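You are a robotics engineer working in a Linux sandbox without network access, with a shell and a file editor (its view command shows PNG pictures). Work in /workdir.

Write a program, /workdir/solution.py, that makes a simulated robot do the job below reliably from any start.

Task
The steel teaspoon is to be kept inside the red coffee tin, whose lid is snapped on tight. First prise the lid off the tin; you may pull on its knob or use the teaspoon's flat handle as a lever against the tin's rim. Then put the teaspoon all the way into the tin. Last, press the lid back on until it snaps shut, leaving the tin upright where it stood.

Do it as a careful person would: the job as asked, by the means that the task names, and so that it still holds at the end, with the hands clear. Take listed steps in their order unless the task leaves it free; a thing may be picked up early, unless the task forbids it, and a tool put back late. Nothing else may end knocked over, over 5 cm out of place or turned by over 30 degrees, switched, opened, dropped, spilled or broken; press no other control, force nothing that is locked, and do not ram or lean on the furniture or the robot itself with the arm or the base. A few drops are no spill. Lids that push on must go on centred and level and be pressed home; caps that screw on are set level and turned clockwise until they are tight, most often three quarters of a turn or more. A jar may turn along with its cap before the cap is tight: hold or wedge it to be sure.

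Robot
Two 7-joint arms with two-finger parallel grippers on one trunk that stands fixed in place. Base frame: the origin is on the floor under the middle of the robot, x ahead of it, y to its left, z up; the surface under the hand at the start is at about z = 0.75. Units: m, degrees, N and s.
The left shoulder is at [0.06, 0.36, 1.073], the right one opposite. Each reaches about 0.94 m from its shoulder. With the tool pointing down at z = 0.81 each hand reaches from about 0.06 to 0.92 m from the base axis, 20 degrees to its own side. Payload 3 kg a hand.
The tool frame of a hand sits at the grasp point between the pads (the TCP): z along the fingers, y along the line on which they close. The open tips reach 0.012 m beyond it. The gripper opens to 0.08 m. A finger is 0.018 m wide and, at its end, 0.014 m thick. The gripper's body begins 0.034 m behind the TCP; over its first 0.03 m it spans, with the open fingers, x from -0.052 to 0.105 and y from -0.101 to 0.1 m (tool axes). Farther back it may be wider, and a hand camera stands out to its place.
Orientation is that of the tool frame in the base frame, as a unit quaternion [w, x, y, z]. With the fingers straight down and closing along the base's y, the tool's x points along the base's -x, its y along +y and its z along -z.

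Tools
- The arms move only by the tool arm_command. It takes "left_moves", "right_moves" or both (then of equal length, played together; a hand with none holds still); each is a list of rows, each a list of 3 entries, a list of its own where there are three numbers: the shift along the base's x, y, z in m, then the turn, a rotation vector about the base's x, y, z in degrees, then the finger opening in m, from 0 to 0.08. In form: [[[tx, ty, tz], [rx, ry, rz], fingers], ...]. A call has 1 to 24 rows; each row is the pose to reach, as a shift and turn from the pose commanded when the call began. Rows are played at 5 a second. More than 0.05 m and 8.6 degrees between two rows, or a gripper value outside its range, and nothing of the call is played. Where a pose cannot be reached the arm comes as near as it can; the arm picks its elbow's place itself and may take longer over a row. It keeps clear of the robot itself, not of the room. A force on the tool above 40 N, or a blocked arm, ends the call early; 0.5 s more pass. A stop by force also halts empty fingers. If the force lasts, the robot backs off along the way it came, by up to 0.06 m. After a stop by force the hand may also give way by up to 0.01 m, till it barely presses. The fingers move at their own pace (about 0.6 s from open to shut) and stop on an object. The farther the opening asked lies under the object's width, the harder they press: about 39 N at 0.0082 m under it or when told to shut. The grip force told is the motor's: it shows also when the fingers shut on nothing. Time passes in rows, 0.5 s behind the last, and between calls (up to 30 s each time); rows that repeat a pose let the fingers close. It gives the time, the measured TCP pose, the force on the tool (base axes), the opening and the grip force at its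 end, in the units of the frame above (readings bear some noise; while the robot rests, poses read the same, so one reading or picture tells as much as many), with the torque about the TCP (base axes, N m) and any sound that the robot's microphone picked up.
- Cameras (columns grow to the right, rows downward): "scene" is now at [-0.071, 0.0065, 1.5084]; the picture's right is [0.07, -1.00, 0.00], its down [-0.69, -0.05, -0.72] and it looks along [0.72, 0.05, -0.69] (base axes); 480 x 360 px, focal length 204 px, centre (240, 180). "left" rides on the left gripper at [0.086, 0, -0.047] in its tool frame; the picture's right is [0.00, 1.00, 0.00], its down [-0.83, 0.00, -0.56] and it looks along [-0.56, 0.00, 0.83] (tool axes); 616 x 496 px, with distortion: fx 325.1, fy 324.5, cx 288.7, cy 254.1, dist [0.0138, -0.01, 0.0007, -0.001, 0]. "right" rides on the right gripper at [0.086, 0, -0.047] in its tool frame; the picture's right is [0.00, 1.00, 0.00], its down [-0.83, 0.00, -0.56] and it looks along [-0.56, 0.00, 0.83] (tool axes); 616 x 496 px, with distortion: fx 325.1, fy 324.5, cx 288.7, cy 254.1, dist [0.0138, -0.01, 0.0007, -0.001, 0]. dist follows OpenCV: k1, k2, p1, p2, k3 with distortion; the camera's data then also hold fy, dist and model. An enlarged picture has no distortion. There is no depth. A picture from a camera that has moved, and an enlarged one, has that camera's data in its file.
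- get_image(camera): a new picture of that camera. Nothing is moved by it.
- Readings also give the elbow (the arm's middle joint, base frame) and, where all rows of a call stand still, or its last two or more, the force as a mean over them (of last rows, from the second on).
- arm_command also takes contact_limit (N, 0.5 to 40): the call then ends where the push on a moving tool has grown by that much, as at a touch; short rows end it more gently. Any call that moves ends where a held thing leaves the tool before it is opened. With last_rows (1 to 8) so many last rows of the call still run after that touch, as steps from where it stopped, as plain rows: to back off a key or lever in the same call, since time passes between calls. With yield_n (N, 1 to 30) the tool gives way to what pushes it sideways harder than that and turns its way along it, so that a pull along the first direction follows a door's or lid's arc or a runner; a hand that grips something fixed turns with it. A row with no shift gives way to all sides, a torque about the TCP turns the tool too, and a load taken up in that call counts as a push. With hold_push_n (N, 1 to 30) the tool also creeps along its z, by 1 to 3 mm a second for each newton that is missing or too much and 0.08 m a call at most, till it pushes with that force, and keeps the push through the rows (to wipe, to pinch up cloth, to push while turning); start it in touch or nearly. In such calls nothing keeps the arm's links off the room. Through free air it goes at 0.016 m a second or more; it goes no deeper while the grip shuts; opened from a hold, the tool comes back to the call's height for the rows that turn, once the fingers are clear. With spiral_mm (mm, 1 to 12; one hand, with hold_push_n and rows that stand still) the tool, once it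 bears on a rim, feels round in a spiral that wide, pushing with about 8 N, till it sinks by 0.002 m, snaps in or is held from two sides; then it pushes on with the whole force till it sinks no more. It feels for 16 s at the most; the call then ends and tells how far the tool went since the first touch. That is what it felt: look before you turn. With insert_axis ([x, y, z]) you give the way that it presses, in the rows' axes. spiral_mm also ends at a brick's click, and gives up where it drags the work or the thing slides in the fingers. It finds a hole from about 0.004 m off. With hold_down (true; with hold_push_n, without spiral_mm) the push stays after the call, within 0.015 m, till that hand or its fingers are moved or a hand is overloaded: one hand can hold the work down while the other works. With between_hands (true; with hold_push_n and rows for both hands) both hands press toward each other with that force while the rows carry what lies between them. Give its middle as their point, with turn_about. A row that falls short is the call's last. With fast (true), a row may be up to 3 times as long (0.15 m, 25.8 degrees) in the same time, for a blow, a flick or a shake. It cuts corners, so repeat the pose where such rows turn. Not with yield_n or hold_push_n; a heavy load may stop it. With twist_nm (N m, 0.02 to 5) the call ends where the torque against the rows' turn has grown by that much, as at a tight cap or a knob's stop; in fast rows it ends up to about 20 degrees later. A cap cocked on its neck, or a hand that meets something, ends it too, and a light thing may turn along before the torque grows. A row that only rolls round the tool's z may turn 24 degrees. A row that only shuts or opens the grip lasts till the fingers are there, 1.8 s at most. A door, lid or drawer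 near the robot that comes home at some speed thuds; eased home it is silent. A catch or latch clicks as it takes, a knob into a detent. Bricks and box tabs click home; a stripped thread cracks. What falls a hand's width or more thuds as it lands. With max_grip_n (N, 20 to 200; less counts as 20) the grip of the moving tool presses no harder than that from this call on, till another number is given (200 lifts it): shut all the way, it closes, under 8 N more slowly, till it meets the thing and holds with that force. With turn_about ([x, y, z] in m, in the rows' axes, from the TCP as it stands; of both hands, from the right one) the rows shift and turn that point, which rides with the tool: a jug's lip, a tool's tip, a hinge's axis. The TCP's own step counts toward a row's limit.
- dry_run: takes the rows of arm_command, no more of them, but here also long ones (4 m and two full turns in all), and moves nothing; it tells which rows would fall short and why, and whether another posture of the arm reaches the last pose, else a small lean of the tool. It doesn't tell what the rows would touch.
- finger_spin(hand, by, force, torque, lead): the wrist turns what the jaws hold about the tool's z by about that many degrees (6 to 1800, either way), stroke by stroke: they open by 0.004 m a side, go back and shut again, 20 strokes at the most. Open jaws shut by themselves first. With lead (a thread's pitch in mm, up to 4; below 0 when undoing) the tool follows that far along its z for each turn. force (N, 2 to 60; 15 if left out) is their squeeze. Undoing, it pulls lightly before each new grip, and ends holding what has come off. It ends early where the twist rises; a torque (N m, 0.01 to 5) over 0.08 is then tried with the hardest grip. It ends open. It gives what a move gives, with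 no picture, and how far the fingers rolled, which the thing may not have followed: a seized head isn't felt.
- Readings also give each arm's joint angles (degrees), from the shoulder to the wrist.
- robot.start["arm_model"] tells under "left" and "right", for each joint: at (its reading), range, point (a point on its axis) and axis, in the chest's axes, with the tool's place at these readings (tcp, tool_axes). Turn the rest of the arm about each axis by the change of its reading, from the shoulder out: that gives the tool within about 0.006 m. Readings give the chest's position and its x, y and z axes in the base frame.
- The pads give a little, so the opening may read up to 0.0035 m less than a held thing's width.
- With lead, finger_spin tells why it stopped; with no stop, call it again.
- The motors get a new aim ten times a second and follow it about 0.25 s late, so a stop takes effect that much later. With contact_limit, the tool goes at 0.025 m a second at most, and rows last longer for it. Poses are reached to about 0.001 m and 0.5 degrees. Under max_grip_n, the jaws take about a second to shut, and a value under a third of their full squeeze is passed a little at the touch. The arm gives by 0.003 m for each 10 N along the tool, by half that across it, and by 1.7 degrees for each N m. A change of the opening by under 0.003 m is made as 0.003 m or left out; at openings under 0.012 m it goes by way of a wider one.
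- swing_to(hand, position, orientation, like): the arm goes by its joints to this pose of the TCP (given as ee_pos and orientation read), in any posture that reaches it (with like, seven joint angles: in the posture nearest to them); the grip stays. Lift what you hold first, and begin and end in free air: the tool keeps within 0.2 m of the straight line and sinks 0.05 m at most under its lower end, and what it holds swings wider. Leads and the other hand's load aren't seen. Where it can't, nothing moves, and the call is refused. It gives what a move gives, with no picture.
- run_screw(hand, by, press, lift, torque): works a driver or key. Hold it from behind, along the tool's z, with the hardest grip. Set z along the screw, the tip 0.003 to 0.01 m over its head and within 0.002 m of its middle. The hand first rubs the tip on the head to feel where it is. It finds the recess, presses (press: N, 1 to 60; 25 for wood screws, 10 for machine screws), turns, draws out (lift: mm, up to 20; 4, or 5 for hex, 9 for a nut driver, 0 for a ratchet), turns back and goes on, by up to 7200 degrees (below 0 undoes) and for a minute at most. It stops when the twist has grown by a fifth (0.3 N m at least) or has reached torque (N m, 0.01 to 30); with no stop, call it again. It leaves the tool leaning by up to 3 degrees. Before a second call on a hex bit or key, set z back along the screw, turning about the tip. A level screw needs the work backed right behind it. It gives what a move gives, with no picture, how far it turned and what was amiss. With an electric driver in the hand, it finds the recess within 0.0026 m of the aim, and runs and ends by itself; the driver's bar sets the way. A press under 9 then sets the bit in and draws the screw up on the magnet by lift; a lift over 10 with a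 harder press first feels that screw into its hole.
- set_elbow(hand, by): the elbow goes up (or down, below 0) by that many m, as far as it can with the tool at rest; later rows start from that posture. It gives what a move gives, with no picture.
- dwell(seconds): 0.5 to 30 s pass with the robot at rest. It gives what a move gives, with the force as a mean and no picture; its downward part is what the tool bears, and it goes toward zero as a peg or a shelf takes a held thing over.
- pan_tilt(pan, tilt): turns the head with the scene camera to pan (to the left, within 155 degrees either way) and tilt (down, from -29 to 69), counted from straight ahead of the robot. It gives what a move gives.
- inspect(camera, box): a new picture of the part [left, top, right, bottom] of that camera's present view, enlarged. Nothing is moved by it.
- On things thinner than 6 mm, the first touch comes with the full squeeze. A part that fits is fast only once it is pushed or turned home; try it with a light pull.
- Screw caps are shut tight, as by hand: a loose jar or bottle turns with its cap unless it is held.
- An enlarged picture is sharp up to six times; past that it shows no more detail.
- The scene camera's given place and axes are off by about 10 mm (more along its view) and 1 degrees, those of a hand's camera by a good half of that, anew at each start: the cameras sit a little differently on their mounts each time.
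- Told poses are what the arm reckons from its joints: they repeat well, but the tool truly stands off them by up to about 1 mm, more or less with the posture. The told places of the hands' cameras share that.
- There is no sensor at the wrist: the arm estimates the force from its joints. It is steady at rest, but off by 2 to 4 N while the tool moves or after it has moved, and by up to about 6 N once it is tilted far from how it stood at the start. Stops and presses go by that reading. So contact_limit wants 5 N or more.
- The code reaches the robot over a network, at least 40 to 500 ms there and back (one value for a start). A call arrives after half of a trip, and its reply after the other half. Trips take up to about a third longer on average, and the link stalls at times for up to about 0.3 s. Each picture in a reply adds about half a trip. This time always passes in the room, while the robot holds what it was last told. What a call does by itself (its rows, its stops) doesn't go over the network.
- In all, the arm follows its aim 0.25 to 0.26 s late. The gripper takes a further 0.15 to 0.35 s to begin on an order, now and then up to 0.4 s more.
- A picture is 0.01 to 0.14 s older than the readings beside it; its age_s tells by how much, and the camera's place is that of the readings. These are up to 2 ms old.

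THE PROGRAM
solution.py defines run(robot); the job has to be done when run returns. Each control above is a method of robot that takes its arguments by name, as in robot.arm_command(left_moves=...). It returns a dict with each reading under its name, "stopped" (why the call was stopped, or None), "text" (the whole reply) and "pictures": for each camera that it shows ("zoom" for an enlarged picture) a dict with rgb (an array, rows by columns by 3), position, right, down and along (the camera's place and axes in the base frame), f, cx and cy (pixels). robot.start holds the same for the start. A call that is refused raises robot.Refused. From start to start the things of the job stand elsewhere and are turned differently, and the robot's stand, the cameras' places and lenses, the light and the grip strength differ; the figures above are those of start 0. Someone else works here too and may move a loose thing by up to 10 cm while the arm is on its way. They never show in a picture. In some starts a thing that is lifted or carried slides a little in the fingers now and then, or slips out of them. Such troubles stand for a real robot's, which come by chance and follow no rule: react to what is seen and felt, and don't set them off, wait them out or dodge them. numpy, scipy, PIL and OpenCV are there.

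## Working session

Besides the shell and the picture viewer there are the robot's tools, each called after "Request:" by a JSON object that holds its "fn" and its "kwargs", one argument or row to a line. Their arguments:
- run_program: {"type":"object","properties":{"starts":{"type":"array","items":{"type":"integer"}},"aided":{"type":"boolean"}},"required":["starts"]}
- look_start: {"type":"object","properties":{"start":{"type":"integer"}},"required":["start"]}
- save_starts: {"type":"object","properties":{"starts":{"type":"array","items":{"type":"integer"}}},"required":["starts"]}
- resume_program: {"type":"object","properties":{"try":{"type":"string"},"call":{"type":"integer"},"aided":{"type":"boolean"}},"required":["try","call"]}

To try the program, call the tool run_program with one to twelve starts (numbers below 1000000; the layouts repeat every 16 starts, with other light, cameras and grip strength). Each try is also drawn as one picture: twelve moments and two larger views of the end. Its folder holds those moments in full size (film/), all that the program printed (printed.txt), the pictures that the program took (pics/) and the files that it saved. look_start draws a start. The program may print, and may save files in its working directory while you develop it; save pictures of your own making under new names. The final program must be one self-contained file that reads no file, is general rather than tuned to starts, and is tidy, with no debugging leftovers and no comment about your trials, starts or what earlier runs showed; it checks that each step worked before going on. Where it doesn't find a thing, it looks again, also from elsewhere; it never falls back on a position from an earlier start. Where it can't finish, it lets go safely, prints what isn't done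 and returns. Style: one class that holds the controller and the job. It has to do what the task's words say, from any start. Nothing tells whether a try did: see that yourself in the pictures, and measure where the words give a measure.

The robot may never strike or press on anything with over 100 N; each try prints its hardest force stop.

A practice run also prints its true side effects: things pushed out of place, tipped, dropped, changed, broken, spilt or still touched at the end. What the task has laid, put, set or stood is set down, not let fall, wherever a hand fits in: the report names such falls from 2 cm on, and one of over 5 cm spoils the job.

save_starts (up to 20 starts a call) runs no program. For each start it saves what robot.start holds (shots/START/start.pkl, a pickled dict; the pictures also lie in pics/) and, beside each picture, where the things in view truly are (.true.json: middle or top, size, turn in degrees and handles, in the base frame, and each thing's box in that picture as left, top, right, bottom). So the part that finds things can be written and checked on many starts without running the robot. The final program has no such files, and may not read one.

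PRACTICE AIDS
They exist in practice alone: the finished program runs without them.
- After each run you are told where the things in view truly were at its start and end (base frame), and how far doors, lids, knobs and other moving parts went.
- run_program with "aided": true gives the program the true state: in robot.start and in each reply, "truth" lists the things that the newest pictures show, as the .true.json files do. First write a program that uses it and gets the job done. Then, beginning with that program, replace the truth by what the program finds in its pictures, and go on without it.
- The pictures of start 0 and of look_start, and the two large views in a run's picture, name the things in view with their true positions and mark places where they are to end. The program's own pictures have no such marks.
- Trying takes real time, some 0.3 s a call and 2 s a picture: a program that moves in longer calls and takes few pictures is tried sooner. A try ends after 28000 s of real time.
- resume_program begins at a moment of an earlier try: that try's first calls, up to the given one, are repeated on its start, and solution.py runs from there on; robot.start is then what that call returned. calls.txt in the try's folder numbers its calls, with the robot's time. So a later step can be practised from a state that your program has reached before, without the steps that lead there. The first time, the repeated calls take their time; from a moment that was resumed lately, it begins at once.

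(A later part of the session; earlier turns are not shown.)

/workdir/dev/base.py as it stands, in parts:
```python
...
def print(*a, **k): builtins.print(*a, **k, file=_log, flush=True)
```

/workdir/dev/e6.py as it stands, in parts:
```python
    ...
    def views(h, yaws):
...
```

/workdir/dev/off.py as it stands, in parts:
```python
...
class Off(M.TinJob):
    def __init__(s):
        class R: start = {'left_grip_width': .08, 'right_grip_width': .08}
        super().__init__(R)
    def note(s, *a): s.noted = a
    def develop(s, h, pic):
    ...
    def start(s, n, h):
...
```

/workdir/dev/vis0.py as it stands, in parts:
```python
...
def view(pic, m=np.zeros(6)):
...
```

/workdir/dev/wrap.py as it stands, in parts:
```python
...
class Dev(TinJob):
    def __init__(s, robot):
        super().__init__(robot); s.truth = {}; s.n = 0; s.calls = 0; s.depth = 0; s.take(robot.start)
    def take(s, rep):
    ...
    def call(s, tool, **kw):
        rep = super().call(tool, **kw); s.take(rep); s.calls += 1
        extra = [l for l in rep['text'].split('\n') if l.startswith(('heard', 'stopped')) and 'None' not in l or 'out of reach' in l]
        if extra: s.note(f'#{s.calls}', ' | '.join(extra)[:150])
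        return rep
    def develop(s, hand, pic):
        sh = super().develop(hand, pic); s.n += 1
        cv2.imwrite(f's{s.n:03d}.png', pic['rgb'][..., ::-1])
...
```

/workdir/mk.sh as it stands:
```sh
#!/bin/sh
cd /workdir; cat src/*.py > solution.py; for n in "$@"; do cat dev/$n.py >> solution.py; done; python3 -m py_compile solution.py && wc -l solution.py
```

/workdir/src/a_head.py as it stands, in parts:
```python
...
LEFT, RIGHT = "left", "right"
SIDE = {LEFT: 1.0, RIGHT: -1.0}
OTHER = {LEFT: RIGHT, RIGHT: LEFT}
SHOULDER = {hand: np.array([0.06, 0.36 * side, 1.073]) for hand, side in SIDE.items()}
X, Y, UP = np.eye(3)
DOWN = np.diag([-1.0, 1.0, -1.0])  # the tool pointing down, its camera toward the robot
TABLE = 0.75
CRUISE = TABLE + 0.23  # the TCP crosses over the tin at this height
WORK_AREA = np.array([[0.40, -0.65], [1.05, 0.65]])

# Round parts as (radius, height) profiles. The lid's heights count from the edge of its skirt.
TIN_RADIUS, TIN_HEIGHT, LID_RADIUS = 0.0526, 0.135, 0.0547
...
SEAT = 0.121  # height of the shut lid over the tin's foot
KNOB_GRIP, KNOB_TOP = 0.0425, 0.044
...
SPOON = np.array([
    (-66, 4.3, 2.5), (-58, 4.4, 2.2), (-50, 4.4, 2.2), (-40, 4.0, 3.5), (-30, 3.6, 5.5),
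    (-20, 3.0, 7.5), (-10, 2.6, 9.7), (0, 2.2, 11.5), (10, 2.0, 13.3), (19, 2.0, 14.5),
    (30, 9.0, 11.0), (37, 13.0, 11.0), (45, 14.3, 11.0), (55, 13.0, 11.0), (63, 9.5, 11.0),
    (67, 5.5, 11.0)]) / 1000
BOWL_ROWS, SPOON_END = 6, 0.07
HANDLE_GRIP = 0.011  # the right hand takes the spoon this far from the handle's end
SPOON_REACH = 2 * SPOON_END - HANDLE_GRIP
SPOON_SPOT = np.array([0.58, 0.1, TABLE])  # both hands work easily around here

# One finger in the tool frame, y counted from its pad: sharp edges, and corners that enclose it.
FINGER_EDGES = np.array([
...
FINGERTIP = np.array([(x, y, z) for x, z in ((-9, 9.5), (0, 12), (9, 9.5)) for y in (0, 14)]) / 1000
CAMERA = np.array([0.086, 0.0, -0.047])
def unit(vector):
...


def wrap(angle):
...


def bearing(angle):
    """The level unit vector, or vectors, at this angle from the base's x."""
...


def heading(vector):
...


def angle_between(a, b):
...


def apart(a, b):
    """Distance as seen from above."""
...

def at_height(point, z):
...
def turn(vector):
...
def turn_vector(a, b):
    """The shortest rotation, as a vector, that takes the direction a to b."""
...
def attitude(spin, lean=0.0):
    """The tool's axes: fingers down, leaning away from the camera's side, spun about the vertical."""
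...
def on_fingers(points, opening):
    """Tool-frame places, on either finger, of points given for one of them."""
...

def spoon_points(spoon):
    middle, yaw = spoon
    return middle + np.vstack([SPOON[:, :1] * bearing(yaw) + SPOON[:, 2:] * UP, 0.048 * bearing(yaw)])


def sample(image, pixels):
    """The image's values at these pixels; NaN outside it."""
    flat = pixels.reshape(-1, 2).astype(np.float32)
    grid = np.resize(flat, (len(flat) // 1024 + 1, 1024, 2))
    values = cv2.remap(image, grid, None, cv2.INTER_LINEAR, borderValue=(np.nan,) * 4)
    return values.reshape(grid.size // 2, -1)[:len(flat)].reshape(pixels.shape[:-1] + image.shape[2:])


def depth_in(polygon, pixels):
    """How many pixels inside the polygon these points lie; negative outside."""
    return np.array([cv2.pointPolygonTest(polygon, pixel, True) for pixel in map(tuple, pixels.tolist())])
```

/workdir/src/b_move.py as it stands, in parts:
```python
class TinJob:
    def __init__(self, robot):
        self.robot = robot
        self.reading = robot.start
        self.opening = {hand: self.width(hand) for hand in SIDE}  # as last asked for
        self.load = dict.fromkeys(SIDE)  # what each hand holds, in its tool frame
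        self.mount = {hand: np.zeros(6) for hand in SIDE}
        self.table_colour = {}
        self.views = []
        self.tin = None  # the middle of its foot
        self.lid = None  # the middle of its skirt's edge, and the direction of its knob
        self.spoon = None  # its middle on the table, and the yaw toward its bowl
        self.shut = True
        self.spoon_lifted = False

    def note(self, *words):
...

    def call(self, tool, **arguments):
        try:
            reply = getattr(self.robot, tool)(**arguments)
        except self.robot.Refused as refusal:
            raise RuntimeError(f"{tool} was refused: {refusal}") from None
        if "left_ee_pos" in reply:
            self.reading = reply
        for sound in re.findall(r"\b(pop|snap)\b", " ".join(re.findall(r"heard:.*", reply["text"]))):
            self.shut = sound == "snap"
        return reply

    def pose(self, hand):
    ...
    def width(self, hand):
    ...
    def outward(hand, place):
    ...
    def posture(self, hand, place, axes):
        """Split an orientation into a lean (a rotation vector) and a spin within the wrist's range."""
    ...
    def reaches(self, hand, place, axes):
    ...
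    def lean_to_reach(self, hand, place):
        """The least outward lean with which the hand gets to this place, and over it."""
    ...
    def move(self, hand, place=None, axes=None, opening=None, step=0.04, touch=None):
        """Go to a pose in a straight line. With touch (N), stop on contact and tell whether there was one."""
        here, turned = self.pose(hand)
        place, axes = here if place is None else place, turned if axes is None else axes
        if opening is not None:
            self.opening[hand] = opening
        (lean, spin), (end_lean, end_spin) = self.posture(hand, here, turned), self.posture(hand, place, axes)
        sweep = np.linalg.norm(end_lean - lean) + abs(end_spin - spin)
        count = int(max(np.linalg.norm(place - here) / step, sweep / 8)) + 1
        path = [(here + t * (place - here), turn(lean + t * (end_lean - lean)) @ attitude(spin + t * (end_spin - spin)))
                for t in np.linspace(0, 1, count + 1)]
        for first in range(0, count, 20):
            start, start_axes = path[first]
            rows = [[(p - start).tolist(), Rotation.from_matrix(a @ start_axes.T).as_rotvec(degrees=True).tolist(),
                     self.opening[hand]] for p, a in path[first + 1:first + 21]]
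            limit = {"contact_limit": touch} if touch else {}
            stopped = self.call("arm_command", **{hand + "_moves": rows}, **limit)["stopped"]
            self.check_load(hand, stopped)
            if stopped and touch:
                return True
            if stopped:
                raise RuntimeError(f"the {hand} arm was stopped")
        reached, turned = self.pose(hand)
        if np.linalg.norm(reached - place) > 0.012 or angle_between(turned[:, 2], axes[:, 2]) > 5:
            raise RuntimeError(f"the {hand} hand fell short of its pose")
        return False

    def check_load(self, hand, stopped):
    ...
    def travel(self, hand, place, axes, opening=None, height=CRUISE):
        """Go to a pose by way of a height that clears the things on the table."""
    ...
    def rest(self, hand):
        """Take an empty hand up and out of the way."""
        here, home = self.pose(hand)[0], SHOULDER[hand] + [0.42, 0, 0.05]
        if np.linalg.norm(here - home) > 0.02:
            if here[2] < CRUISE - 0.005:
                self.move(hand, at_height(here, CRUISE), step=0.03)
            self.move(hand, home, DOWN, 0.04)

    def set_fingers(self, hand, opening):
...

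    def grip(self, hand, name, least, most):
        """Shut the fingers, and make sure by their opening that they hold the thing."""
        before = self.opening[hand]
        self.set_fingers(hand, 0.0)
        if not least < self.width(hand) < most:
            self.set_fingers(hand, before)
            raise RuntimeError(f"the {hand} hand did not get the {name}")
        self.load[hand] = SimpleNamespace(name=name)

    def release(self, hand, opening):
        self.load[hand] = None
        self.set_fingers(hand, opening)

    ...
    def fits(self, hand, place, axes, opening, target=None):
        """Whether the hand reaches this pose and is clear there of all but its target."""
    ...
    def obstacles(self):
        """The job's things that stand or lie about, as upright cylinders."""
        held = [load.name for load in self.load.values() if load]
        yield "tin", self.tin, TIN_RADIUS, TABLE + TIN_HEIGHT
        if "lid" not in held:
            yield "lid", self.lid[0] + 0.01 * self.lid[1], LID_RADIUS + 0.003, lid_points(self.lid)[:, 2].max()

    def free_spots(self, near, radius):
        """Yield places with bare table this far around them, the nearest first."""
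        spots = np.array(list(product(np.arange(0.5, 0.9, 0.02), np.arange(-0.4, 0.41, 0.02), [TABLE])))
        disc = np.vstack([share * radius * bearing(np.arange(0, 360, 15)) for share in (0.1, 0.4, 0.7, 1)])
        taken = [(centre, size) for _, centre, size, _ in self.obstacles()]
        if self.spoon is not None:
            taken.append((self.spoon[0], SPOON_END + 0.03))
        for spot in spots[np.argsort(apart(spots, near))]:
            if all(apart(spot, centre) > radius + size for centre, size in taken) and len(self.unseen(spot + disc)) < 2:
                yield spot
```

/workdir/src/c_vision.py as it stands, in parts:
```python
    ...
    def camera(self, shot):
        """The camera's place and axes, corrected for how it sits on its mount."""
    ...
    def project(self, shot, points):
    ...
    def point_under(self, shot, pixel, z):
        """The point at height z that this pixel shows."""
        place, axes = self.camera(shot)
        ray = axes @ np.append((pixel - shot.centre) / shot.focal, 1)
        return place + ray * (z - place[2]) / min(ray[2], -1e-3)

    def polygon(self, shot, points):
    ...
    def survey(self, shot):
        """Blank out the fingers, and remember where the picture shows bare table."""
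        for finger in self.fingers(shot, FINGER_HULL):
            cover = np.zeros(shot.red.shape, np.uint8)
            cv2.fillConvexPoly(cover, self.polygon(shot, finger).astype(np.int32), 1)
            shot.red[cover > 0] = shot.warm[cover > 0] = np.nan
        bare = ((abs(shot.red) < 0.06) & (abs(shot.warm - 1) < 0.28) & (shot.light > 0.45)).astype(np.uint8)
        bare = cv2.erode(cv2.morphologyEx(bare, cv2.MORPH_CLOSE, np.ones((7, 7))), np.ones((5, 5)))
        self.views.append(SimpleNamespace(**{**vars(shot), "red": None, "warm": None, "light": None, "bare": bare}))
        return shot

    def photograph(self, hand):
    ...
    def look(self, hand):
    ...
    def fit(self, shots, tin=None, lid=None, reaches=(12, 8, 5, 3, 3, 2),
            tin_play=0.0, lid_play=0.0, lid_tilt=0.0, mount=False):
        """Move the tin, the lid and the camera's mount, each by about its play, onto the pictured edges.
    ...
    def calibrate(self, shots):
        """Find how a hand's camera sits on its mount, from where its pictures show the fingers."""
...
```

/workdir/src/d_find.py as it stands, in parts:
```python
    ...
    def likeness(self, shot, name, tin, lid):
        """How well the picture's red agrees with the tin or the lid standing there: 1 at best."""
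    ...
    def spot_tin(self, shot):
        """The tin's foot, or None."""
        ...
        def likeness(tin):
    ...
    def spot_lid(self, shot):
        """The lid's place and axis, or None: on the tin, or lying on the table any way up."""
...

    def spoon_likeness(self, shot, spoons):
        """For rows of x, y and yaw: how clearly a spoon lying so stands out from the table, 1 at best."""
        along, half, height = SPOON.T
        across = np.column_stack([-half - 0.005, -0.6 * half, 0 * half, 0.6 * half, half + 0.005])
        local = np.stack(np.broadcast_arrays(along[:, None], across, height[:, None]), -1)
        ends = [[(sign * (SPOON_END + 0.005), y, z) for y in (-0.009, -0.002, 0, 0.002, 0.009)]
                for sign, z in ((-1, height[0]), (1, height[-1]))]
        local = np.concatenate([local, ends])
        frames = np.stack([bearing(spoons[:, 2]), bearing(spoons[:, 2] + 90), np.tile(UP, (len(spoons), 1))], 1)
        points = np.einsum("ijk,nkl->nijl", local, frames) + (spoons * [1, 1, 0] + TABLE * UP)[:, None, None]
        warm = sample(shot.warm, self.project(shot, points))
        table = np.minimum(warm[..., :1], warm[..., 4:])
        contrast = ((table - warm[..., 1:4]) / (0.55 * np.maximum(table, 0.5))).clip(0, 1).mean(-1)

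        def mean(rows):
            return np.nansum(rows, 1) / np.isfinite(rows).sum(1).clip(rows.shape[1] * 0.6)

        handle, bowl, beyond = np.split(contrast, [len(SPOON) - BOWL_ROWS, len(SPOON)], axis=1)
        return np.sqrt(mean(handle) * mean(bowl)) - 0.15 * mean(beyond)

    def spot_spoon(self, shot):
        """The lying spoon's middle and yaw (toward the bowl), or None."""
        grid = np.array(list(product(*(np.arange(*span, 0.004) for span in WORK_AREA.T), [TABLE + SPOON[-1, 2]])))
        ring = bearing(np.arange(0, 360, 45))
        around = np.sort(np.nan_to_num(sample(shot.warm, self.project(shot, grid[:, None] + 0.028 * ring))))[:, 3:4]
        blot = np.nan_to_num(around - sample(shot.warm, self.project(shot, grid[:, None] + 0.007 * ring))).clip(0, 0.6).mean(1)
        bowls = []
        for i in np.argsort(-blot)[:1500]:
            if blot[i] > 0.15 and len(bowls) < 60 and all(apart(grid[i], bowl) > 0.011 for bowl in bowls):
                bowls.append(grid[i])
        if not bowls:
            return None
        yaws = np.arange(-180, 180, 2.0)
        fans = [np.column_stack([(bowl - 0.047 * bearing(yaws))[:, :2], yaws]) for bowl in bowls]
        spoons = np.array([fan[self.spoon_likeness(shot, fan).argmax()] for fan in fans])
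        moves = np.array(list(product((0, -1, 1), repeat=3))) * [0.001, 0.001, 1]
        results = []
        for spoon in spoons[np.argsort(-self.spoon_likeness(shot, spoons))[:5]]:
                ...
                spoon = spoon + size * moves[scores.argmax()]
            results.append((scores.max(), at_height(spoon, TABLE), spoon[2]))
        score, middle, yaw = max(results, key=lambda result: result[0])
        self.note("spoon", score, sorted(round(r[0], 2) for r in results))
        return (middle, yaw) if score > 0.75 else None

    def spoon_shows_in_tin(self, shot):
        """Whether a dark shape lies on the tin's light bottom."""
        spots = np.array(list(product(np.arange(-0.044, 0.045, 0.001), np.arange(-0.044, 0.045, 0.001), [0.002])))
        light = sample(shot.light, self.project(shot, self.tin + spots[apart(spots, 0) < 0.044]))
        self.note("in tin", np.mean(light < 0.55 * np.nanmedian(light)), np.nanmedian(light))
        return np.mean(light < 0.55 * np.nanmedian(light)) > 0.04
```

View /workdir/my/m.png

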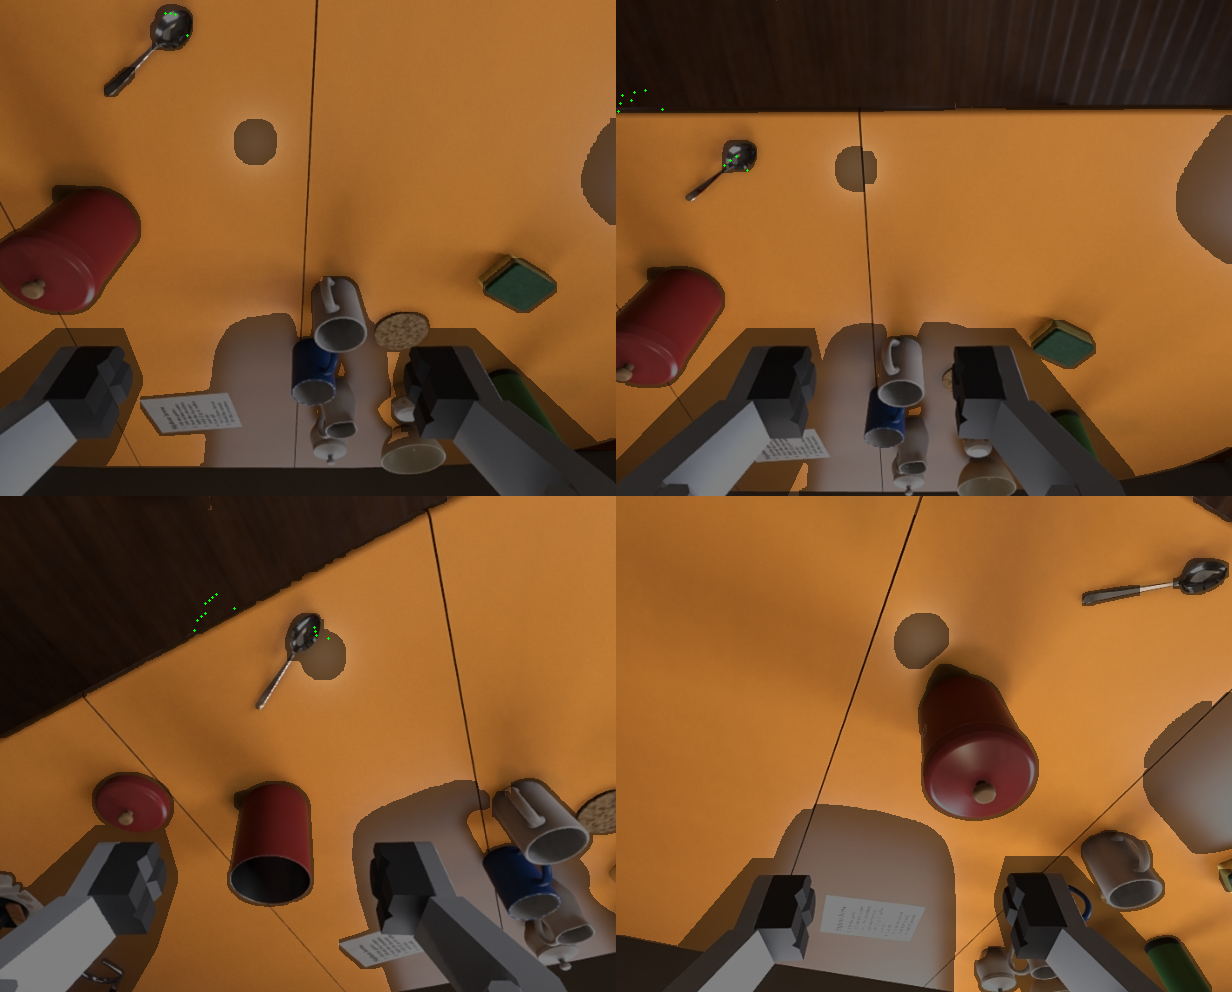

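```bash
cd /workdir && cp -r src src_v1 && python3 - <<'EOF'
import re
def sub(f, a, b, n=1):
    t = open(f).read(); assert t.count(a) >= 1, (f, a); assert n != 1 or t.count(a) == 1, (f, a, t.count(a)); open(f, 'w').write(t.replace(a, b))
A, B, C, D = ['src/' + n for n in ('a_head.py', 'b_move.py', 'c_vision.py', 'd_find.py')]
sub(A, '''def spoon_points(spoon):
    middle, yaw = spoon
    return middle + np.vstack([SPOON[:, :1] * bearing(yaw) + SPOON[:, 2:] * UP, 0.048 * bearing(yaw)])


''', '')
sub(A, 'TABLE = 0.75\n', 'TABLE, TABLE_EDGE = 0.75, 0.45  # its height; the floor shows nearer than its edge\n')
sub(A, '''SPOON_SPOT = np.array([0.58, 0.1, TABLE])  # both hands work easily around here
''', '''SPOON_SPOT = np.array([0.58, 0.1, TABLE])  # both hands work easily around here
LID_PASS = np.array([0.56, 0.0, TABLE + 0.3])  # a lid is turned over from hand to hand here
''')

# ---- moving
sub(B, '''        self.load = dict.fromkeys(SIDE)  # what each hand holds, in its tool frame
''', '''        self.load = dict.fromkeys(SIDE)  # what each hand holds, and how
''')
sub(B, '''        self.spoon = None  # its middle on the table, and the yaw toward its bowl
        self.shut = True
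        self.spoon_lifted = False
''', '''        self.spoon = None  # its middle, and the direction of its bowl
        self.shut = True
        self.spoon_passed = False
        self.first_shots = {hand: self.develop(hand, robot.start["pictures"][hand]) for hand in SIDE}
''')
sub(B, '''    def call(self, tool, **arguments):
        try:''', '''    def call(self, tool, **arguments):
        """Use one of the robot's tools, and take in the readings and sounds that it reports."""
        try:''')
sub(B, '''        if "left_ee_pos" in reply:
            self.reading = reply
        for sound in re.findall(r"\\b(pop|snap)\\b", " ".join(re.findall(r"heard:.*", reply["text"]))):
            self.shut = sound == "snap"
        return reply
''', '''        for sound in re.findall(r"\\b(pop|snap)\\b", " ".join(re.findall(r"heard:.*", reply["text"]))):
            self.shut = sound == "snap"
        if "left_ee_pos" in reply:
            self.reading = reply
            self.follow_loads()
        return reply

    def follow_loads(self):
        """Move what the hands hold along with them, and notice when it is gone."""
        for hand, load in self.load.items():
            if load:
                place, axes = self.pose(hand)
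                setattr(self, load.name, (place + axes @ load.pose[0], axes @ load.pose[1]))
                if self.width(hand) < 0.0006 or f"({hand} hand): {SLIPPED}" in self.reading["text"]:
                    self.load[hand] = None
                    raise RuntimeError(f"the {load.name} slipped out of the {hand} hand")
''')
sub(A, '''WORK_AREA = np.array([[0.40, -0.65], [1.05, 0.65]])
''', '''WORK_AREA = np.array([[0.40, -0.65], [1.05, 0.65]])
SLIPPED = "the held thing left the tool"
''')
sub(B, '''        if opening is not None:
            self.opening[hand] = opening
        (lean''', '''        if opening is not None and not self.load[hand]:
            self.opening[hand] = opening
        (lean''')
sub(B, '''            self.check_load(hand, stopped)
            if stopped and touch:
''', '''            if stopped and SLIPPED in stopped:  # late word of a slip that the fingers had shown already
                return self.move(hand, place, axes, step=step, touch=touch)
            if stopped and touch:
''')
t = open(B).read()
t = re.sub(r'    def check_load\(self.*?\n\n(?=    def travel)', '', t, flags=re.S)
open(B, 'w').write(t)
sub(B, '''        """Take an empty hand up and out of the way."""
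        here, home = self.pose(hand)[0], SHOULDER[hand] + [0.42, 0, 0.05]
        if np.linalg.norm(here - home) > 0.02:
            if here[2] < CRUISE - 0.005:
                self.move(hand, at_height(here, CRUISE), step=0.03)
            self.move(hand, home, DOWN, 0.04)
''', '''        """Take a hand up and out of the way."""
        here, home = self.pose(hand)[0], SHOULDER[hand] + [0.42, 0, 0.05]
        height = CRUISE + 0.07 * bool(self.load[hand])
        if np.linalg.norm(here - home) > 0.02:
            if here[2] < height - 0.005:
                self.move(hand, at_height(here, height), step=0.03)
            self.move(hand, home, DOWN, 0.04)
''')
sub(B, '''    def grip(self, hand, name, least, most):
        """Shut the fingers, and make sure by their opening that they hold the thing."""
''', '''    def grip(self, hand, name, least, most, foot=None):
        """Shut the fingers, and make sure by their opening that they hold the thing.

        foot is the point on which the thing, turned as it is now, would rest on the table.
        """
''')
sub(B, '''        self.load[hand] = SimpleNamespace(name=name)
''', '''        pose = self.in_tool(hand, getattr(self, name))
        footing = None if foot is None else self.in_tool(hand, (foot, UP))
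        self.load[hand] = SimpleNamespace(name=name, pose=pose, footing=footing)

    def in_tool(self, hand, pose):
        """A point and a direction in the hand's tool frame."""
        place, axes = self.pose(hand)
        return (pose[0] - place) @ axes, pose[1] @ axes
''')
sub(B, '''np.arange(0.5, 0.9, 0.02), np.arange(-0.4, 0.41, 0.02)''', '''np.arange(0.54, 0.9, 0.02), np.arange(-0.4, 0.41, 0.02)''')
sub(B, '''        held = [load.name for load in self.load.values() if load]
        yield "tin", self.tin, TIN_RADIUS, TABLE + TIN_HEIGHT
        if "lid" not in held:
''', '''        yield "tin", self.tin, TIN_RADIUS, TABLE + TIN_HEIGHT
        if not self.holders("lid"):
''')
sub(B, '''        if self.spoon is not None:
            taken''', '''        if self.spoon is not None and not self.holders("spoon"):
            taken''')
sub(B, '''    def release(self, hand, opening):''', '''    def holders(self, name):
        return [hand for hand, load in self.load.items() if load and load.name == name]

    def release(self, hand, opening):''')

# ---- cameras
sub(C, '''        """The point at height z that this pixel shows."""
        place, axes = self.camera(shot)
        ray = axes @ np.append((pixel - shot.centre) / shot.focal, 1)
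        return place + ray * (z - place[2]) / min(ray[2], -1e-3)
''', '''        """The point at height z that this pixel shows; also for many pixels."""
        place, axes = self.camera(shot)
        ray = (pixel - shot.centre) / shot.focal @ axes[:, :2].T + axes[:, 2]
        return place + ray * (z - place[2]) / np.minimum(ray[..., 2:], -1e-3)
''')
sub(C, '''        """Blank out the fingers, and remember where the picture shows bare table."""
''', '''        """Blank out the fingers, and remember where the picture shows bare table or floor."""
''')
sub(C, '''        bare = ((abs(shot.red) < 0.06) & (abs(shot.warm - 1) < 0.28) & (shot.light > 0.45)).astype(np.uint8)
        bare = cv2.erode(cv2.morphologyEx(bare, cv2.MORPH_CLOSE, np.ones((7, 7))), np.ones((5, 5)))
        self.views.append(SimpleNamespace(**{**vars(shot), "red": None, "warm": None, "light": None, "bare": bare}))
''', '''        ahead = self.point_under(shot, np.dstack(np.indices(shot.red.shape)[::-1]), TABLE)[..., 0]
        floor = (ahead < TABLE_EDGE) & (shot.light < 0.7) & np.isfinite(shot.red)
        table = (abs(shot.red) < 0.06) & (abs(shot.warm - 1) < 0.28) & (shot.light > 0.45)
        bare = cv2.morphologyEx((table | floor).astype(np.uint8), cv2.MORPH_CLOSE, np.ones((7, 7)))
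        shot.bare = cv2.erode(bare, np.ones((5, 5)))
        self.views.append(SimpleNamespace(**{**vars(shot), "red": None, "warm": None, "light": None}))
''')

# ---- spotting
sub(D, '''    def spoon_likeness(self, shot, spoons):
        """For rows of x, y and yaw: how clearly a spoon lying so stands out from the table, 1 at best."""
''', '''    def spoon_contrast(self, shot, spoons):
        """For spoons lying at rows of x, y and yaw: how clearly each section stands out from the table.

        The last two sections lie beyond the spoon's ends. 1 is clearest; NaN is out of view.
        """
''')
sub(D, '''        contrast = ((table - warm[..., 1:4]) / (0.55 * np.maximum(table, 0.5))).clip(0, 1).mean(-1)

        def mean(rows):
            return np.nansum(rows, 1) / np.isfinite(rows).sum(1).clip(rows.shape[1] * 0.6)

        handle, bowl, beyond = np.split(contrast, [len(SPOON) - BOWL_ROWS, len(SPOON)], axis=1)
        return np.sqrt(mean(handle) * mean(bowl)) - 0.15 * mean(beyond)

    def spot_spoon(self, shot):
        """The lying spoon's middle and yaw (toward the bowl), or None."""
''', '''        return ((table - warm[..., 1:4]) / (0.55 * np.maximum(table, 0.5))).clip(0, 1).mean(-1)

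    def spoon_likeness(self, shot, spoons):
        cuts = [len(SPOON) - BOWL_ROWS, len(SPOON)]
        handle, bowl, beyond = (seen_mean(part, 0.6) for part in np.split(self.spoon_contrast(shot, spoons), cuts, 1))
        return np.sqrt(handle * bowl) - 0.15 * beyond

    def spoon_lies_still(self, shot):
        """Whether as much of the spoon as the picture can show lies where it did."""
        middle, bowl = self.spoon
        places = middle + np.outer(np.linspace(-0.003, 0.003, 7), np.cross(UP, bowl))
        contrast = self.spoon_contrast(shot, np.column_stack([places[:, :2], np.full(len(places), heading(bowl))]))
        self.note("still", seen_mean(contrast[:, :-2], 0.3).max())
        return seen_mean(contrast[:, :-2], 0.3).max() > 0.6

    def spot_spoon(self, shot):
        """The lying spoon's middle and the direction of its bowl, or None."""
''')
sub(D, '''            results.append((scores.max(), at_height(spoon, TABLE), spoon[2]))
        score, middle, yaw = max(results, key=lambda result: result[0])
        self.note("spoon", score, sorted(round(r[0], 2) for r in results))
        return (middle, yaw) if score > 0.75 else None
''', '''            results.append((scores.max(), at_height(spoon, TABLE), bearing(spoon[2])))
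        score, middle, bowl = max(results, key=lambda result: result[0])
        self.note("spoon", score, middle, heading(bowl))
        if score < 0.75:
            return None
        outline = middle + 0.01 * UP + np.vstack([-0.066 * bowl + 0.012 * ring, 0.05 * bowl + 0.026 * ring])
        cv2.fillConvexPoly(shot.bare, self.polygon(shot, outline).astype(np.int32), 1)  # too low to be in the way
        return middle, bowl
''')
t = open(D).read()
t = t[:t.index('    def spoon_shows_in_tin')] + '''    def spoon_shows_in_tin(self, shot):
        """Whether a narrow dark shape lies across the tin's light bottom."""
        spots = np.array(list(product(np.arange(-0.04, 0.04, 0.001), np.arange(-0.04, 0.04, 0.001), [0.002])))
        around = cv2.morphologyEx(shot.light, cv2.MORPH_CLOSE, cv2.getStructuringElement(cv2.MORPH_ELLIPSE, (25, 25)))
        pixels = self.project(shot, self.tin + spots[apart(spots, 0) < 0.04])
        self.note("in tin", np.mean(sample(shot.light, pixels) < 0.7 * sample(around, pixels)))
        return np.mean(sample(shot.light, pixels) < 0.7 * sample(around, pixels)) > 0.025

'''
open(D, 'w').write(t)
sub(A, '''def depth_in(polygon, pixels):''', '''def seen_mean(rows, share):
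    """Each row's mean without its NaNs, lessened where they leave under this share of it."""
    return np.nansum(rows, 1) / np.isfinite(rows).sum(1).clip(rows.shape[1] * share)


def depth_in(polygon, pixels):''')
EOF
cat > src/e_job.py <<'EOF'
    # ------------------------------------------------------------------ searching

    def search(self, name, spot, last, hands):
        """Look for a thing where it last was, then all over the table with either hand."""
        lookouts = [(hands[0], last)] * (last is not None)
        lookouts += [(hand, np.array([x, SIDE[hand] * y, TABLE])) for y, hand, x in product((0.07, 0.35), hands, (0.8, 0.5))]
        for hand, target in lookouts:
            spin = self.outward(hand, target)
            distance = np.clip(apart(target, SHOULDER[hand]) - 0.06, 0.38, 0.68)
            self.travel(hand, at_height(SHOULDER[hand] + distance * bearing(spin), TABLE + 0.34), attitude(spin), 0.06)
            found = spot(self.look(hand))
            if found is not None:
                return found
        found = None if self.tin is None or self.load[RIGHT] else spot(self.look_down_on_tin())
        if found is None:
            raise RuntimeError(f"the {name} is nowhere to be seen")
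        return found

    def look_down_on_tin(self):
        """A picture from straight above the tin, the camera turned to the far side."""
        axes = attitude(self.outward(RIGHT, self.tin) + 180, -32)
        place = self.tin + 0.32 * UP - axes @ CAMERA
        while not self.reaches(RIGHT, place, axes) and apart(place, self.tin) < 0.1:
            place -= 0.01 * unit(place - SHOULDER[RIGHT])
        self.travel(RIGHT, place, axes, 0.06, height=CRUISE + 0.02)
        return self.look(RIGHT)

    def find_tin(self):
        self.place_tin(self.search("tin", self.spot_tin, self.tin, (RIGHT, LEFT)))

    def place_tin(self, tin):
        self.tin = tin
        if self.shut:
            self.lid = tin + SEAT * UP, UP

    def find_lid(self):
        if not self.shut:
            self.lid = self.search("lid", self.spot_lid, self.lid[0], (RIGHT, LEFT))

    def find_spoon(self):
        self.spoon = self.search("spoon", self.spot_spoon, self.spoon and self.spoon[0], (LEFT, RIGHT))

    def check_tin(self, shot):
        """Bring the tin's place up to date; returns how far that moved it."""
        tin = self.spot_tin(shot)
        if tin is None:
            raise RuntimeError("the tin is not where it was")
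        shift = apart(tin, self.tin)
        self.place_tin(tin)
        return shift

    def check_lid(self, shot):
        """Bring the lid's pose up to date, whether it is on the tin, in a hand or on the table."""
        if self.shut:
            self.check_tin(shot)
        elif holders := self.holders("lid"):
            self.lid = self.fit([shot], self.tin, self.lid, (30, 20, 12, 8, 5, 3, 3, 2), lid_play=0.003, lid_tilt=5)[1]
            self.load[holders[0]].pose = self.in_tool(holders[0], self.lid)
            self.note("held lid", *self.lid, self.likeness(shot, "lid", self.tin, self.lid))
        elif lid := self.spot_lid(shot):
            self.lid = lid
        else:
            raise RuntimeError("the lid is not where it was")

    def check_spoon(self, shot):
        if spoon := self.spot_spoon(shot):
            self.spoon = spoon
        elif not self.spoon_lies_still(shot):
            raise RuntimeError("the spoon is not where it was")

    # ------------------------------------------------------------------ picking up and setting down

    def approach(self, name, grasps, check):
        """Bring open fingers round a thing, looking again over it and at it, in case it has moved.

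        grasps() lists (hand, place, axes, opening, way in), the best first. Returns the hand.
        """
        for _ in range(6):
            grasp = next((grasp for grasp in grasps() if self.fits(*grasp[:4], target=name)), None)
            if grasp is None:
                raise RuntimeError(f"no hand gets at the {name}")
            hand, place, axes, opening, way = grasp
            self.travel(hand, place - 0.075 * way, axes, opening)
            before = self.marks(name)
            check(self.look(hand))
            shift = self.marks(name) - before
            if np.abs(shift).max() > 0.012:
                continue
            place = place + shift[0]
            self.move(hand, place - 0.03 * way, axes, step=0.015)
            self.move(hand, place, axes, step=0.005, touch=7)
            before = self.marks(name)
            try:
                check(self.look(hand))
                if np.abs(self.marks(name) - before).max() < 0.006 and np.linalg.norm(self.pose(hand)[0] - place) < 0.004:
                    return hand
            except RuntimeError:
                self.move(hand, place - 0.075 * way, axes, step=0.02)
                raise
            self.note("again", self.pose(hand)[0] - place, self.marks(name) - before)
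            self.move(hand, place - 0.075 * way, axes, step=0.02)
        raise RuntimeError(f"the hand did not get round the {name}")

    def marks(self, name):
        """Two points that tell how a thing lies; it is gripped at or near the first."""
        point, direction = getattr(self, name)
        if name == "spoon":
            return point + np.outer([0, 0.05], direction)
        return point + np.outer([0 if self.lid_on_back() else KNOB_GRIP, 0.01], direction)

    def set_down(self, hand):
        """Lower the held thing onto a free part of the table until it touches, and let go."""
        load, axes = self.load[hand], self.pose(hand)[1]
        foot, level = load.footing or load.pose
        axes = turn(turn_vector(axes @ level, UP)) @ axes
        opening = self.width(hand) + 0.02
        if load.name == "spoon":
            spots = self.free_spots(SPOON_SPOT, 0.13)
        else:
            spots = self.free_spots(self.tin + [-0.12, -0.2, 0] if hand == RIGHT else SPOON_SPOT - 0.15 * Y, 0.11)
        for spot, spin in product(islice(spots, 60), sorted(range(-150, 181, 30), key=abs)):
            turned = turn(spin * UP) @ axes
            place = spot - turned @ foot
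            if self.fits(hand, place, turned, opening):
                break
        else:
            raise RuntimeError(f"there is no room for the {load.name}")
        self.travel(hand, place + 0.012 * UP, turned, height=max(place[2], TABLE + 0.04) + TIN_HEIGHT + 0.025)
        self.move(hand, place - 0.01 * UP, turned, step=0.002, touch=6)
        self.release(hand, opening)
        self.move(hand, place + 0.07 * UP, turned, step=0.02)

    # ------------------------------------------------------------------ the lid

    def lid_on_back(self):
        return self.lid[1][2] < -0.3 and not self.holders("lid")

    def knob_grasps(self):
        origin, axis = self.lid
        place = origin + KNOB_GRIP * axis
        axis = UP if axis[2] > 0.995 else axis
        least = self.lean_to_reach(RIGHT, self.tin + (SEAT + KNOB_GRIP) * UP)
        options = []
        for hand, spin, lean in product((RIGHT, LEFT), range(-165, 181, 15), {least, 0, 10, 20, 30, 40}):
            axes = turn(turn_vector(UP, axis)) @ attitude(self.outward(hand, place) + spin, lean)
            slant = angle_between(axes[:, 2], -UP)
            if slant < 56:
                cost = slant + abs(spin) / 10 + 100 * (lean < least) + 200 * (hand == LEFT)
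                options.append((cost, hand, place, axes, 0.05, -axis if axis[2] > 0.7 else axes[:, 2]))
        return cheapest_first(options)

    def rim_grasps(self):
        origin, axis = self.lid
        options = []
        for hand, spin, side in product((RIGHT, LEFT), range(-165, 181, 15), (1, -1)):
            axes = turn(turn_vector(-UP, axis)) @ attitude(self.outward(hand, origin) + spin)
            place = origin + 0.001 * axis + side * (LID_RADIUS - 0.001) * axes[:, 1]
            cost = abs(spin) / 10 + 200 * (hand == LEFT) - 500 * (place[2] - origin[2])
            options.append((cost, hand, place, axes, 0.024, axis))
        return cheapest_first(options)

    def take_lid(self):
        """Pick the lid up by its knob, off the tin or off the table. Returns the hand that has it."""
        if self.lid_on_back():
            self.turn_lid_over()
        hand = self.approach("lid", self.knob_grasps, self.check_lid)
        self.grip(hand, "lid", 0.014, 0.026)
        place = self.pose(hand)[0]
        self.move(hand, place + 0.035 * UP, step=0.007)
        shot = self.look(hand)
        if self.shut:  # no pop was heard
            raised, standing = (self.likeness(shot, "tin", self.tin + lift * UP, self.lid) for lift in (0.035, 0))
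            if raised > standing:
                self.move(hand, place - 0.003 * UP, step=0.003, touch=7)
                self.release(hand, 0.05)
                raise RuntimeError("the tin came up with its lid")
            self.shut = False
        self.check_lid(shot)
        return hand

    def turn_lid_over(self):
        """Pinch a lid that lies on its back by the rim, pass its knob to the other hand and set it down."""
        giver = self.approach("lid", self.rim_grasps, self.check_lid)
        taker = OTHER[giver]
        self.grip(giver, "lid", 0.0006, 0.01, foot=at_height(self.lid[0], TABLE))
        facing = {hand: attitude(-90 * side, 78) for hand, side in SIDE.items()}
        self.travel(giver, LID_PASS - facing[giver] @ self.load[giver].pose[0], facing[giver])

        def grasps():
            return [(taker, self.lid[0] + KNOB_GRIP * self.lid[1], facing[taker], 0.05, facing[taker][:, 2])]

        self.approach("lid", grasps, self.check_lid)
        self.grip(taker, "lid", 0.014, 0.026)
        self.release(giver, 0.02)
        self.move(giver, self.pose(giver)[0] - 0.06 * facing[giver][:, 2], step=0.015)
        self.set_down(taker)
        self.check_lid(self.look(taker))

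    def seat_lid(self):
        """Centre the lid that the right hand holds over the tin, level it and press it down."""
        def pose_over_tin(height):
            axes = turn(turn_vector(self.lid[1], UP)) @ self.pose(RIGHT)[1]
            axes = turn((self.outward(RIGHT, self.tin) - self.posture(RIGHT, self.tin, axes)[1]) * UP) @ axes
            return self.tin + height * UP - axes @ self.load[RIGHT].pose[0], axes

        if not self.reaches(RIGHT, *pose_over_tin(TIN_HEIGHT + 0.025)):
            raise RuntimeError("the lid has to be gripped anew to reach the tin")
        self.travel(RIGHT, *pose_over_tin(TIN_HEIGHT + 0.025), height=CRUISE - 0.025)
        for _ in range(8):
            shot = self.look(RIGHT)
            self.check_lid(shot)
            self.check_tin(shot)
            origin, axis = self.lid
            self.note("seat", (origin - self.tin) * 1000, np.degrees(axis))
            if apart(origin, self.tin) > 0.003 or angle_between(axis, UP) > 2 or origin[2] > TABLE + TIN_HEIGHT + 0.016:
                self.move(RIGHT, *pose_over_tin(TIN_HEIGHT + 0.012), step=0.01)
                continue
            self.move(RIGHT, *pose_over_tin(TIN_HEIGHT + 0.005), step=0.005)
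            self.move(RIGHT, *pose_over_tin(SEAT - 0.008), step=0.003, touch=12)
            self.note("pressed", (self.lid[0] - self.tin) * 1000, self.shut)
            if self.shut or self.lid[0][2] < TABLE + SEAT + 0.004:
                self.release(RIGHT, 0.05)
                return
            self.move(RIGHT, self.pose(RIGHT)[0] + 0.014 * UP, step=0.005)
        raise RuntimeError("the lid does not go on")

    def press_lid(self, force):
        """Press on the knob with the shut fingertips."""
        knob = self.tin + (SEAT + KNOB_TOP) * UP
        axes = attitude(self.outward(RIGHT, knob), self.lean_to_reach(RIGHT, knob))
        place = knob - 0.012 * axes[:, 2]
        self.move(RIGHT, self.pose(RIGHT)[0] + 0.035 * UP, step=0.015)
        self.move(RIGHT, place + 0.012 * UP, axes, step=0.015)
        self.set_fingers(RIGHT, 0.0)
        self.move(RIGHT, place - 0.014 * UP, axes, step=0.003, touch=force)
        self.note("press", (self.pose(RIGHT)[0] - place) * 1000, self.shut)
        self.move(RIGHT, place + 0.02 * UP, axes, step=0.01)

    # ------------------------------------------------------------------ the spoon

    def spoon_grasps(self):
        """First the grasps from which the left hand can pass the spoon on, then any that moves it."""
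        middle, bowl = self.spoon
        skews = (0, 7, -7, 14, -14, 21, -21, 30, -30)
        options = []
        for hand, flip, along, skew in product((LEFT, RIGHT), (0, 180), (0, -0.03, -0.055), skews):
            sideways = bearing(self.outward(hand, middle) - 90)
            leans = [*np.outer((0, 7, 14, 21), sideways), *np.outer((20, -20, 40, -40), np.cross(UP, bowl))]
            for lean in leans:
                axes = turn(lean) @ attitude(heading(bowl) + 180 + flip + skew)
                opening = 0.03 if abs(axes[2, 1]) < 0.1 else 0.02
                tips = on_fingers(FINGERTIP, opening).reshape(-1, 3) @ axes.T
                place = at_height(middle + along * bowl - 0.005 * axes[:, 2], TABLE + 0.0012 - tips[:, 2].min())
                slant = np.linalg.norm(lean)
                detour = hand == RIGHT or flip or along or slant > 15
                cost = abs(skew) + 1.5 * slant - 200 * along + 200 * bool(detour)
                options.append((cost, hand, place, axes, opening, -UP))
        return cheapest_first(options)

    def take_spoon(self):
        """Pick the spoon up with the left hand, first laying it elsewhere if it lies awkwardly."""
        for _ in range(3):
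            self.find_spoon()
            hand = self.approach("spoon", self.spoon_grasps, self.check_spoon)
            self.grip(hand, "spoon", 0.0006, 0.012, foot=self.spoon[0])
            middle, bowl = np.array(self.load[hand].pose) * [1, 0, 1]  # the fingers centre and straighten it
            self.load[hand].pose = middle, unit(bowl)
            self.move(hand, self.pose(hand)[0] + 0.05 * UP, step=0.015)
            if hand == LEFT and unit(bowl)[0] > 0.95 and middle @ bowl < 0.015:
                return
            self.set_down(hand)
        raise RuntimeError("the spoon cannot be gripped well")

    def pass_spoon(self):
        """Give the spoon's handle from the left hand to the right."""
        middle, bowl = self.load[LEFT].pose
        face = np.cross(Y, bowl)
        handle = middle - (SPOON_END - HANDLE_GRIP) * bowl + 0.003 * face
        giver = attitude(-90, 45 - np.degrees(np.arcsin(bowl[2])))
        ahead = giver @ unit(bowl + 0.1 * face)
        taker = np.column_stack([-X, np.cross(X, ahead), ahead])
        for spot, height in product(islice(self.free_spots(SPOON_SPOT, 0.1), 60), (0.1, 0.13, 0.22)):
            place = spot + height * UP
            stations = place + giver @ handle - np.outer([0, 0.06], ahead)
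            if self.fits(LEFT, place, giver, 0.04) and all(self.fits(RIGHT, at, taker, 0.05) for at in stations):
                break
        else:
            raise RuntimeError("there is no room to pass the spoon")
        self.note("pass", place)
        self.travel(LEFT, place, giver)
        grasp = self.pose(LEFT)[0] + self.pose(LEFT)[1] @ handle
        self.travel(RIGHT, grasp - 0.06 * ahead, taker, 0.05)
        try:
            self.move(RIGHT, grasp, taker, step=0.015)
            self.grip(RIGHT, "spoon", 0.0006, 0.012, foot=grasp + SPOON_REACH * ahead)
        except RuntimeError:
            self.move(RIGHT, grasp - 0.06 * ahead, step=0.02)
            raise
        self.spoon_passed = True
        self.release(LEFT, 0.04)
        self.move(LEFT, place - 0.08 * giver[:, 2] + 0.02 * Y, step=0.02)
        self.rest(LEFT)

    def lower_spoon(self):
        """Lower the spoon into the tin, bowl first and leaning, and let go once it stands on the bottom."""
        spin = self.outward(RIGHT, self.tin)
        axes = attitude(spin, 20)

        def tip_at(height, ahead=0.0):
            return self.tin + height * UP + ahead * bearing(spin) - SPOON_REACH * axes[:, 2]

        for _ in range(4):
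            above = tip_at(TIN_HEIGHT + 0.035)
            self.travel(RIGHT, above, axes, height=above[2])
            if self.check_tin(self.look(RIGHT)) > 0.012:
                continue
            if not self.move(RIGHT, tip_at(TIN_HEIGHT - 0.02), axes, step=0.01, touch=7):
                self.move(RIGHT, tip_at(0.02, 0.027), axes, step=0.01, touch=7)
            if self.pose(RIGHT)[0][2] < tip_at(0.025)[2]:
                self.move(RIGHT, tip_at(-0.004, 0.027), axes, step=0.002, touch=5)
                self.note("let go", self.pose(RIGHT)[0] - tip_at(0, 0.027))
                self.release(RIGHT, 0.014)
                return
        raise RuntimeError("the spoon does not go into the tin")

    # ------------------------------------------------------------------ the job

    def prepare(self):
        for hand, first in self.first_shots.items():
            self.rest(hand)
            shots = [first, self.photograph(hand)]
            self.calibrate(shots)
            for shot in shots:
                self.survey(shot)
        self.spoon = self.spot_spoon(self.first_shots[LEFT])

    def open_tin(self):
        self.find_tin()
        self.find_lid()
        near_spoon = self.spoon and apart(self.lid[0], self.spoon[0]) < 0.15
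        if near_spoon or apart(self.lid[0], self.tin) < 0.08:
            hand = self.take_lid()
            self.set_down(hand)
            self.check_lid(self.look(hand))

    def stow_spoon(self):
        if self.load[RIGHT]:
            self.find_tin()
        elif self.spoon_passed and self.spoon_shows_in_tin(self.look_down_on_tin()):
            return
        else:
            self.take_spoon()
            self.pass_spoon()
        self.lower_spoon()
        if not self.spoon_shows_in_tin(self.look_down_on_tin()):
            raise RuntimeError("the spoon does not show in the tin")

    def close_tin(self):
        self.find_tin()
        if self.shut:
            return
        self.find_lid()
        while self.take_lid() == LEFT:
            self.set_down(LEFT)
        self.seat_lid()
        self.press_lid(15)
        if not self.shut:
            self.press_lid(28)
        if not self.shut:
            raise RuntimeError("the lid did not snap shut")
        self.find_tin()

    def withdraw(self, for_good):
        """Set down what is held and take both hands out of the way. A passed spoon is kept for the next try."""
        for hand in sorted(SIDE, key=lambda hand: bool(self.load[hand])):
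            for _ in range(3):
                try:
                    if self.load[hand] and (for_good or not (self.spoon_passed and self.holders("spoon") == [RIGHT])):
                        self.set_down(hand)
                    self.rest(hand)
                    break
                except RuntimeError as trouble:
                    print(f"While withdrawing: {trouble}.")

    def persist(self, step, tries=8):
        """Do a step, beginning it again after each mishap. Returns whether it got done."""
        for _ in range(tries):
            try:
                step()
                return True
            except RuntimeError as trouble:
                print(f"Mishap: {trouble}.")
                self.withdraw(for_good=False)
        return False

    def run(self):
        steps = [(self.prepare, "looking round"), (self.open_tin, "taking the lid off"),
                 (self.stow_spoon, "putting the spoon in"), (self.close_tin, "pressing the lid shut")]
        while steps and self.persist(steps[0][0]):
            steps.pop(0)
        self.withdraw(for_good=True)
        print("Not done: " + ", ".join(name for _, name in steps) + "." if steps else "The spoon is in the shut tin.")


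def run(robot):
    TinJob(robot).run()
EOF
python3 - <<'EOF'
f='/workdir/src/a_head.py'; t=open(f).read()
t=t.replace('''def sample(image, pixels):''','''def cheapest_first(options):
    """Sort rows that begin with their cost, and drop the cost."""
    return [option[1:] for option in sorted(options, key=lambda option: option[0])]


def sample(image, pixels):''')
open(f,'w').write(t)
f='/workdir/dev/wrap.py'; t=open(f).read()
t=t.replace("super().__init__(robot); s.truth = {}; s.n = 0; s.calls = 0; s.depth = 0; s.take(robot.start)","s.truth = {}; s.n = 0; s.calls = 0; s.depth = 0; s.take(robot.start); super().__init__(robot)")
t=t.replace('''        rep = super().call(tool, **kw); s.take(rep); s.calls += 1
''','''        s.calls += 1
        try: rep = super().call(tool, **kw)
        except RuntimeError:
            s.note(f'#{s.calls}', s.reading.get('stopped')); raise
        s.take(rep)
''')
open(f,'w').write(t)
f='/workdir/dev/off.py'; t=open(f).read()
t=t.replace("""        class R: start = {'left_grip_width': .08, 'right_grip_width': .08}
        super().__init__(R)""","""        class R: start = pickle.load(open('/workdir/shots/0/start.pkl', 'rb'))
        super().__init__(R); s.table_colour = {}""")
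open(f,'w').write(t)
EOF
cd /workdir && ./mk.sh wrap && grep -n "left the tool" -r runs/012_start20/calls.txt runs/009*/*.txt | head -3; head -c 1500 runs/012_start20/calls.txt
```

```text
1126 solution.py
runs/009_start13/log.txt:13:go             t=16.3 r p=[ 0.6016 -0.329   0.8276] F=[-0.5  0.9  0.5] M=[-0.13  0.06  0.  ] w=0.0 gf=0.1 STOP:stopped in row 6 (right hand): the held thing left the tool; the comma
runs/009_start13/log.txt:34:go             t=51.2 l p=[0.5941 0.1253 0.9496] F=[1.1 1.1 1.7] M=[-0.03  0.05 -0.15] w=0.0 gf=30.9 STOP:stopped in row 7 (left hand): the held thing left the tool; the comman
runs/009_start3/log.txt:50:go             t=60.0 r p=[ 0.5191 -0.0538  1.0855] F=[ 0.7  1.  -0.5] M=[-0.13 -0.02 -0.05] w=0.0 gf=27.8 STOP:stopped in row 8 (right hand): the held thing left the tool; the comma
1 1.7 s arm_command
2 1.9 s get_image
3 3.9 s arm_command
4 4.1 s get_image
5 7.8 s arm_command
6 8.0 s get_image
7 10.0 s arm_command
8 10.2 s get_image
9 12.4 s arm_command
10 14.5 s arm_command
11 14.7 s get_image
12 16.9 s arm_command
13 18.8 s arm_command
14 19.0 s get_image
15 21.1 s arm_command
16 22.8 s arm_command
17 25.3 s arm_command
18 27.2 s arm_command
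19 28.7 s arm_command
20 28.9 s get_image
21 31.1 s arm_command
22 35.8 s arm_command
23 37.9 s arm_command
24 38.8 s arm_command
25 39.0 s get_image
26 43.8 s arm_command
27 46.4 s arm_command
28 48.5 s arm_command
29 48.6 s get_image
30 51.7 s arm_command
31 53.4 s arm_command
32 53.7 s get_image
33 55.6 s arm_command
34 57.5 s arm_command
35 57.7 s get_image
36 60.2 s arm_command
37 61.8 s arm_command
38 62.3 s arm_command
39 64.2 s arm_command
40 67.5 s arm_command
41 72.4 s arm_command
42 74.8 s arm_command
43 75.8 s arm_command
44 75.9 s get_image
45 80.7 s arm_command
46 82.8 s arm_command
47 83.0 s get_image
48 85.1 s arm_command
49 85.2 s get_image
50 87.3 s arm_command
51 88.8 s arm_command
52 89.0 s get_image
53 90.8 s arm_command
54 92.7 s arm_command
55 92.9 s get_image
56 95.5 s arm_command
57 97.4 s arm_command
58 97.6 s get_image
59 99.5 s arm_command
60 101.4 s arm_command
61 102.4 s arm_command
62 102.5 s get_image
63 103.8 s arm_command
64 104.0 s get_image
65 105.3 s arm_command
66 108.3 s arm_command
67 110.4 s arm_command
68 111.7 s arm_command
69 112.6 s arm_command
70 114.9 s arm_command
71
```

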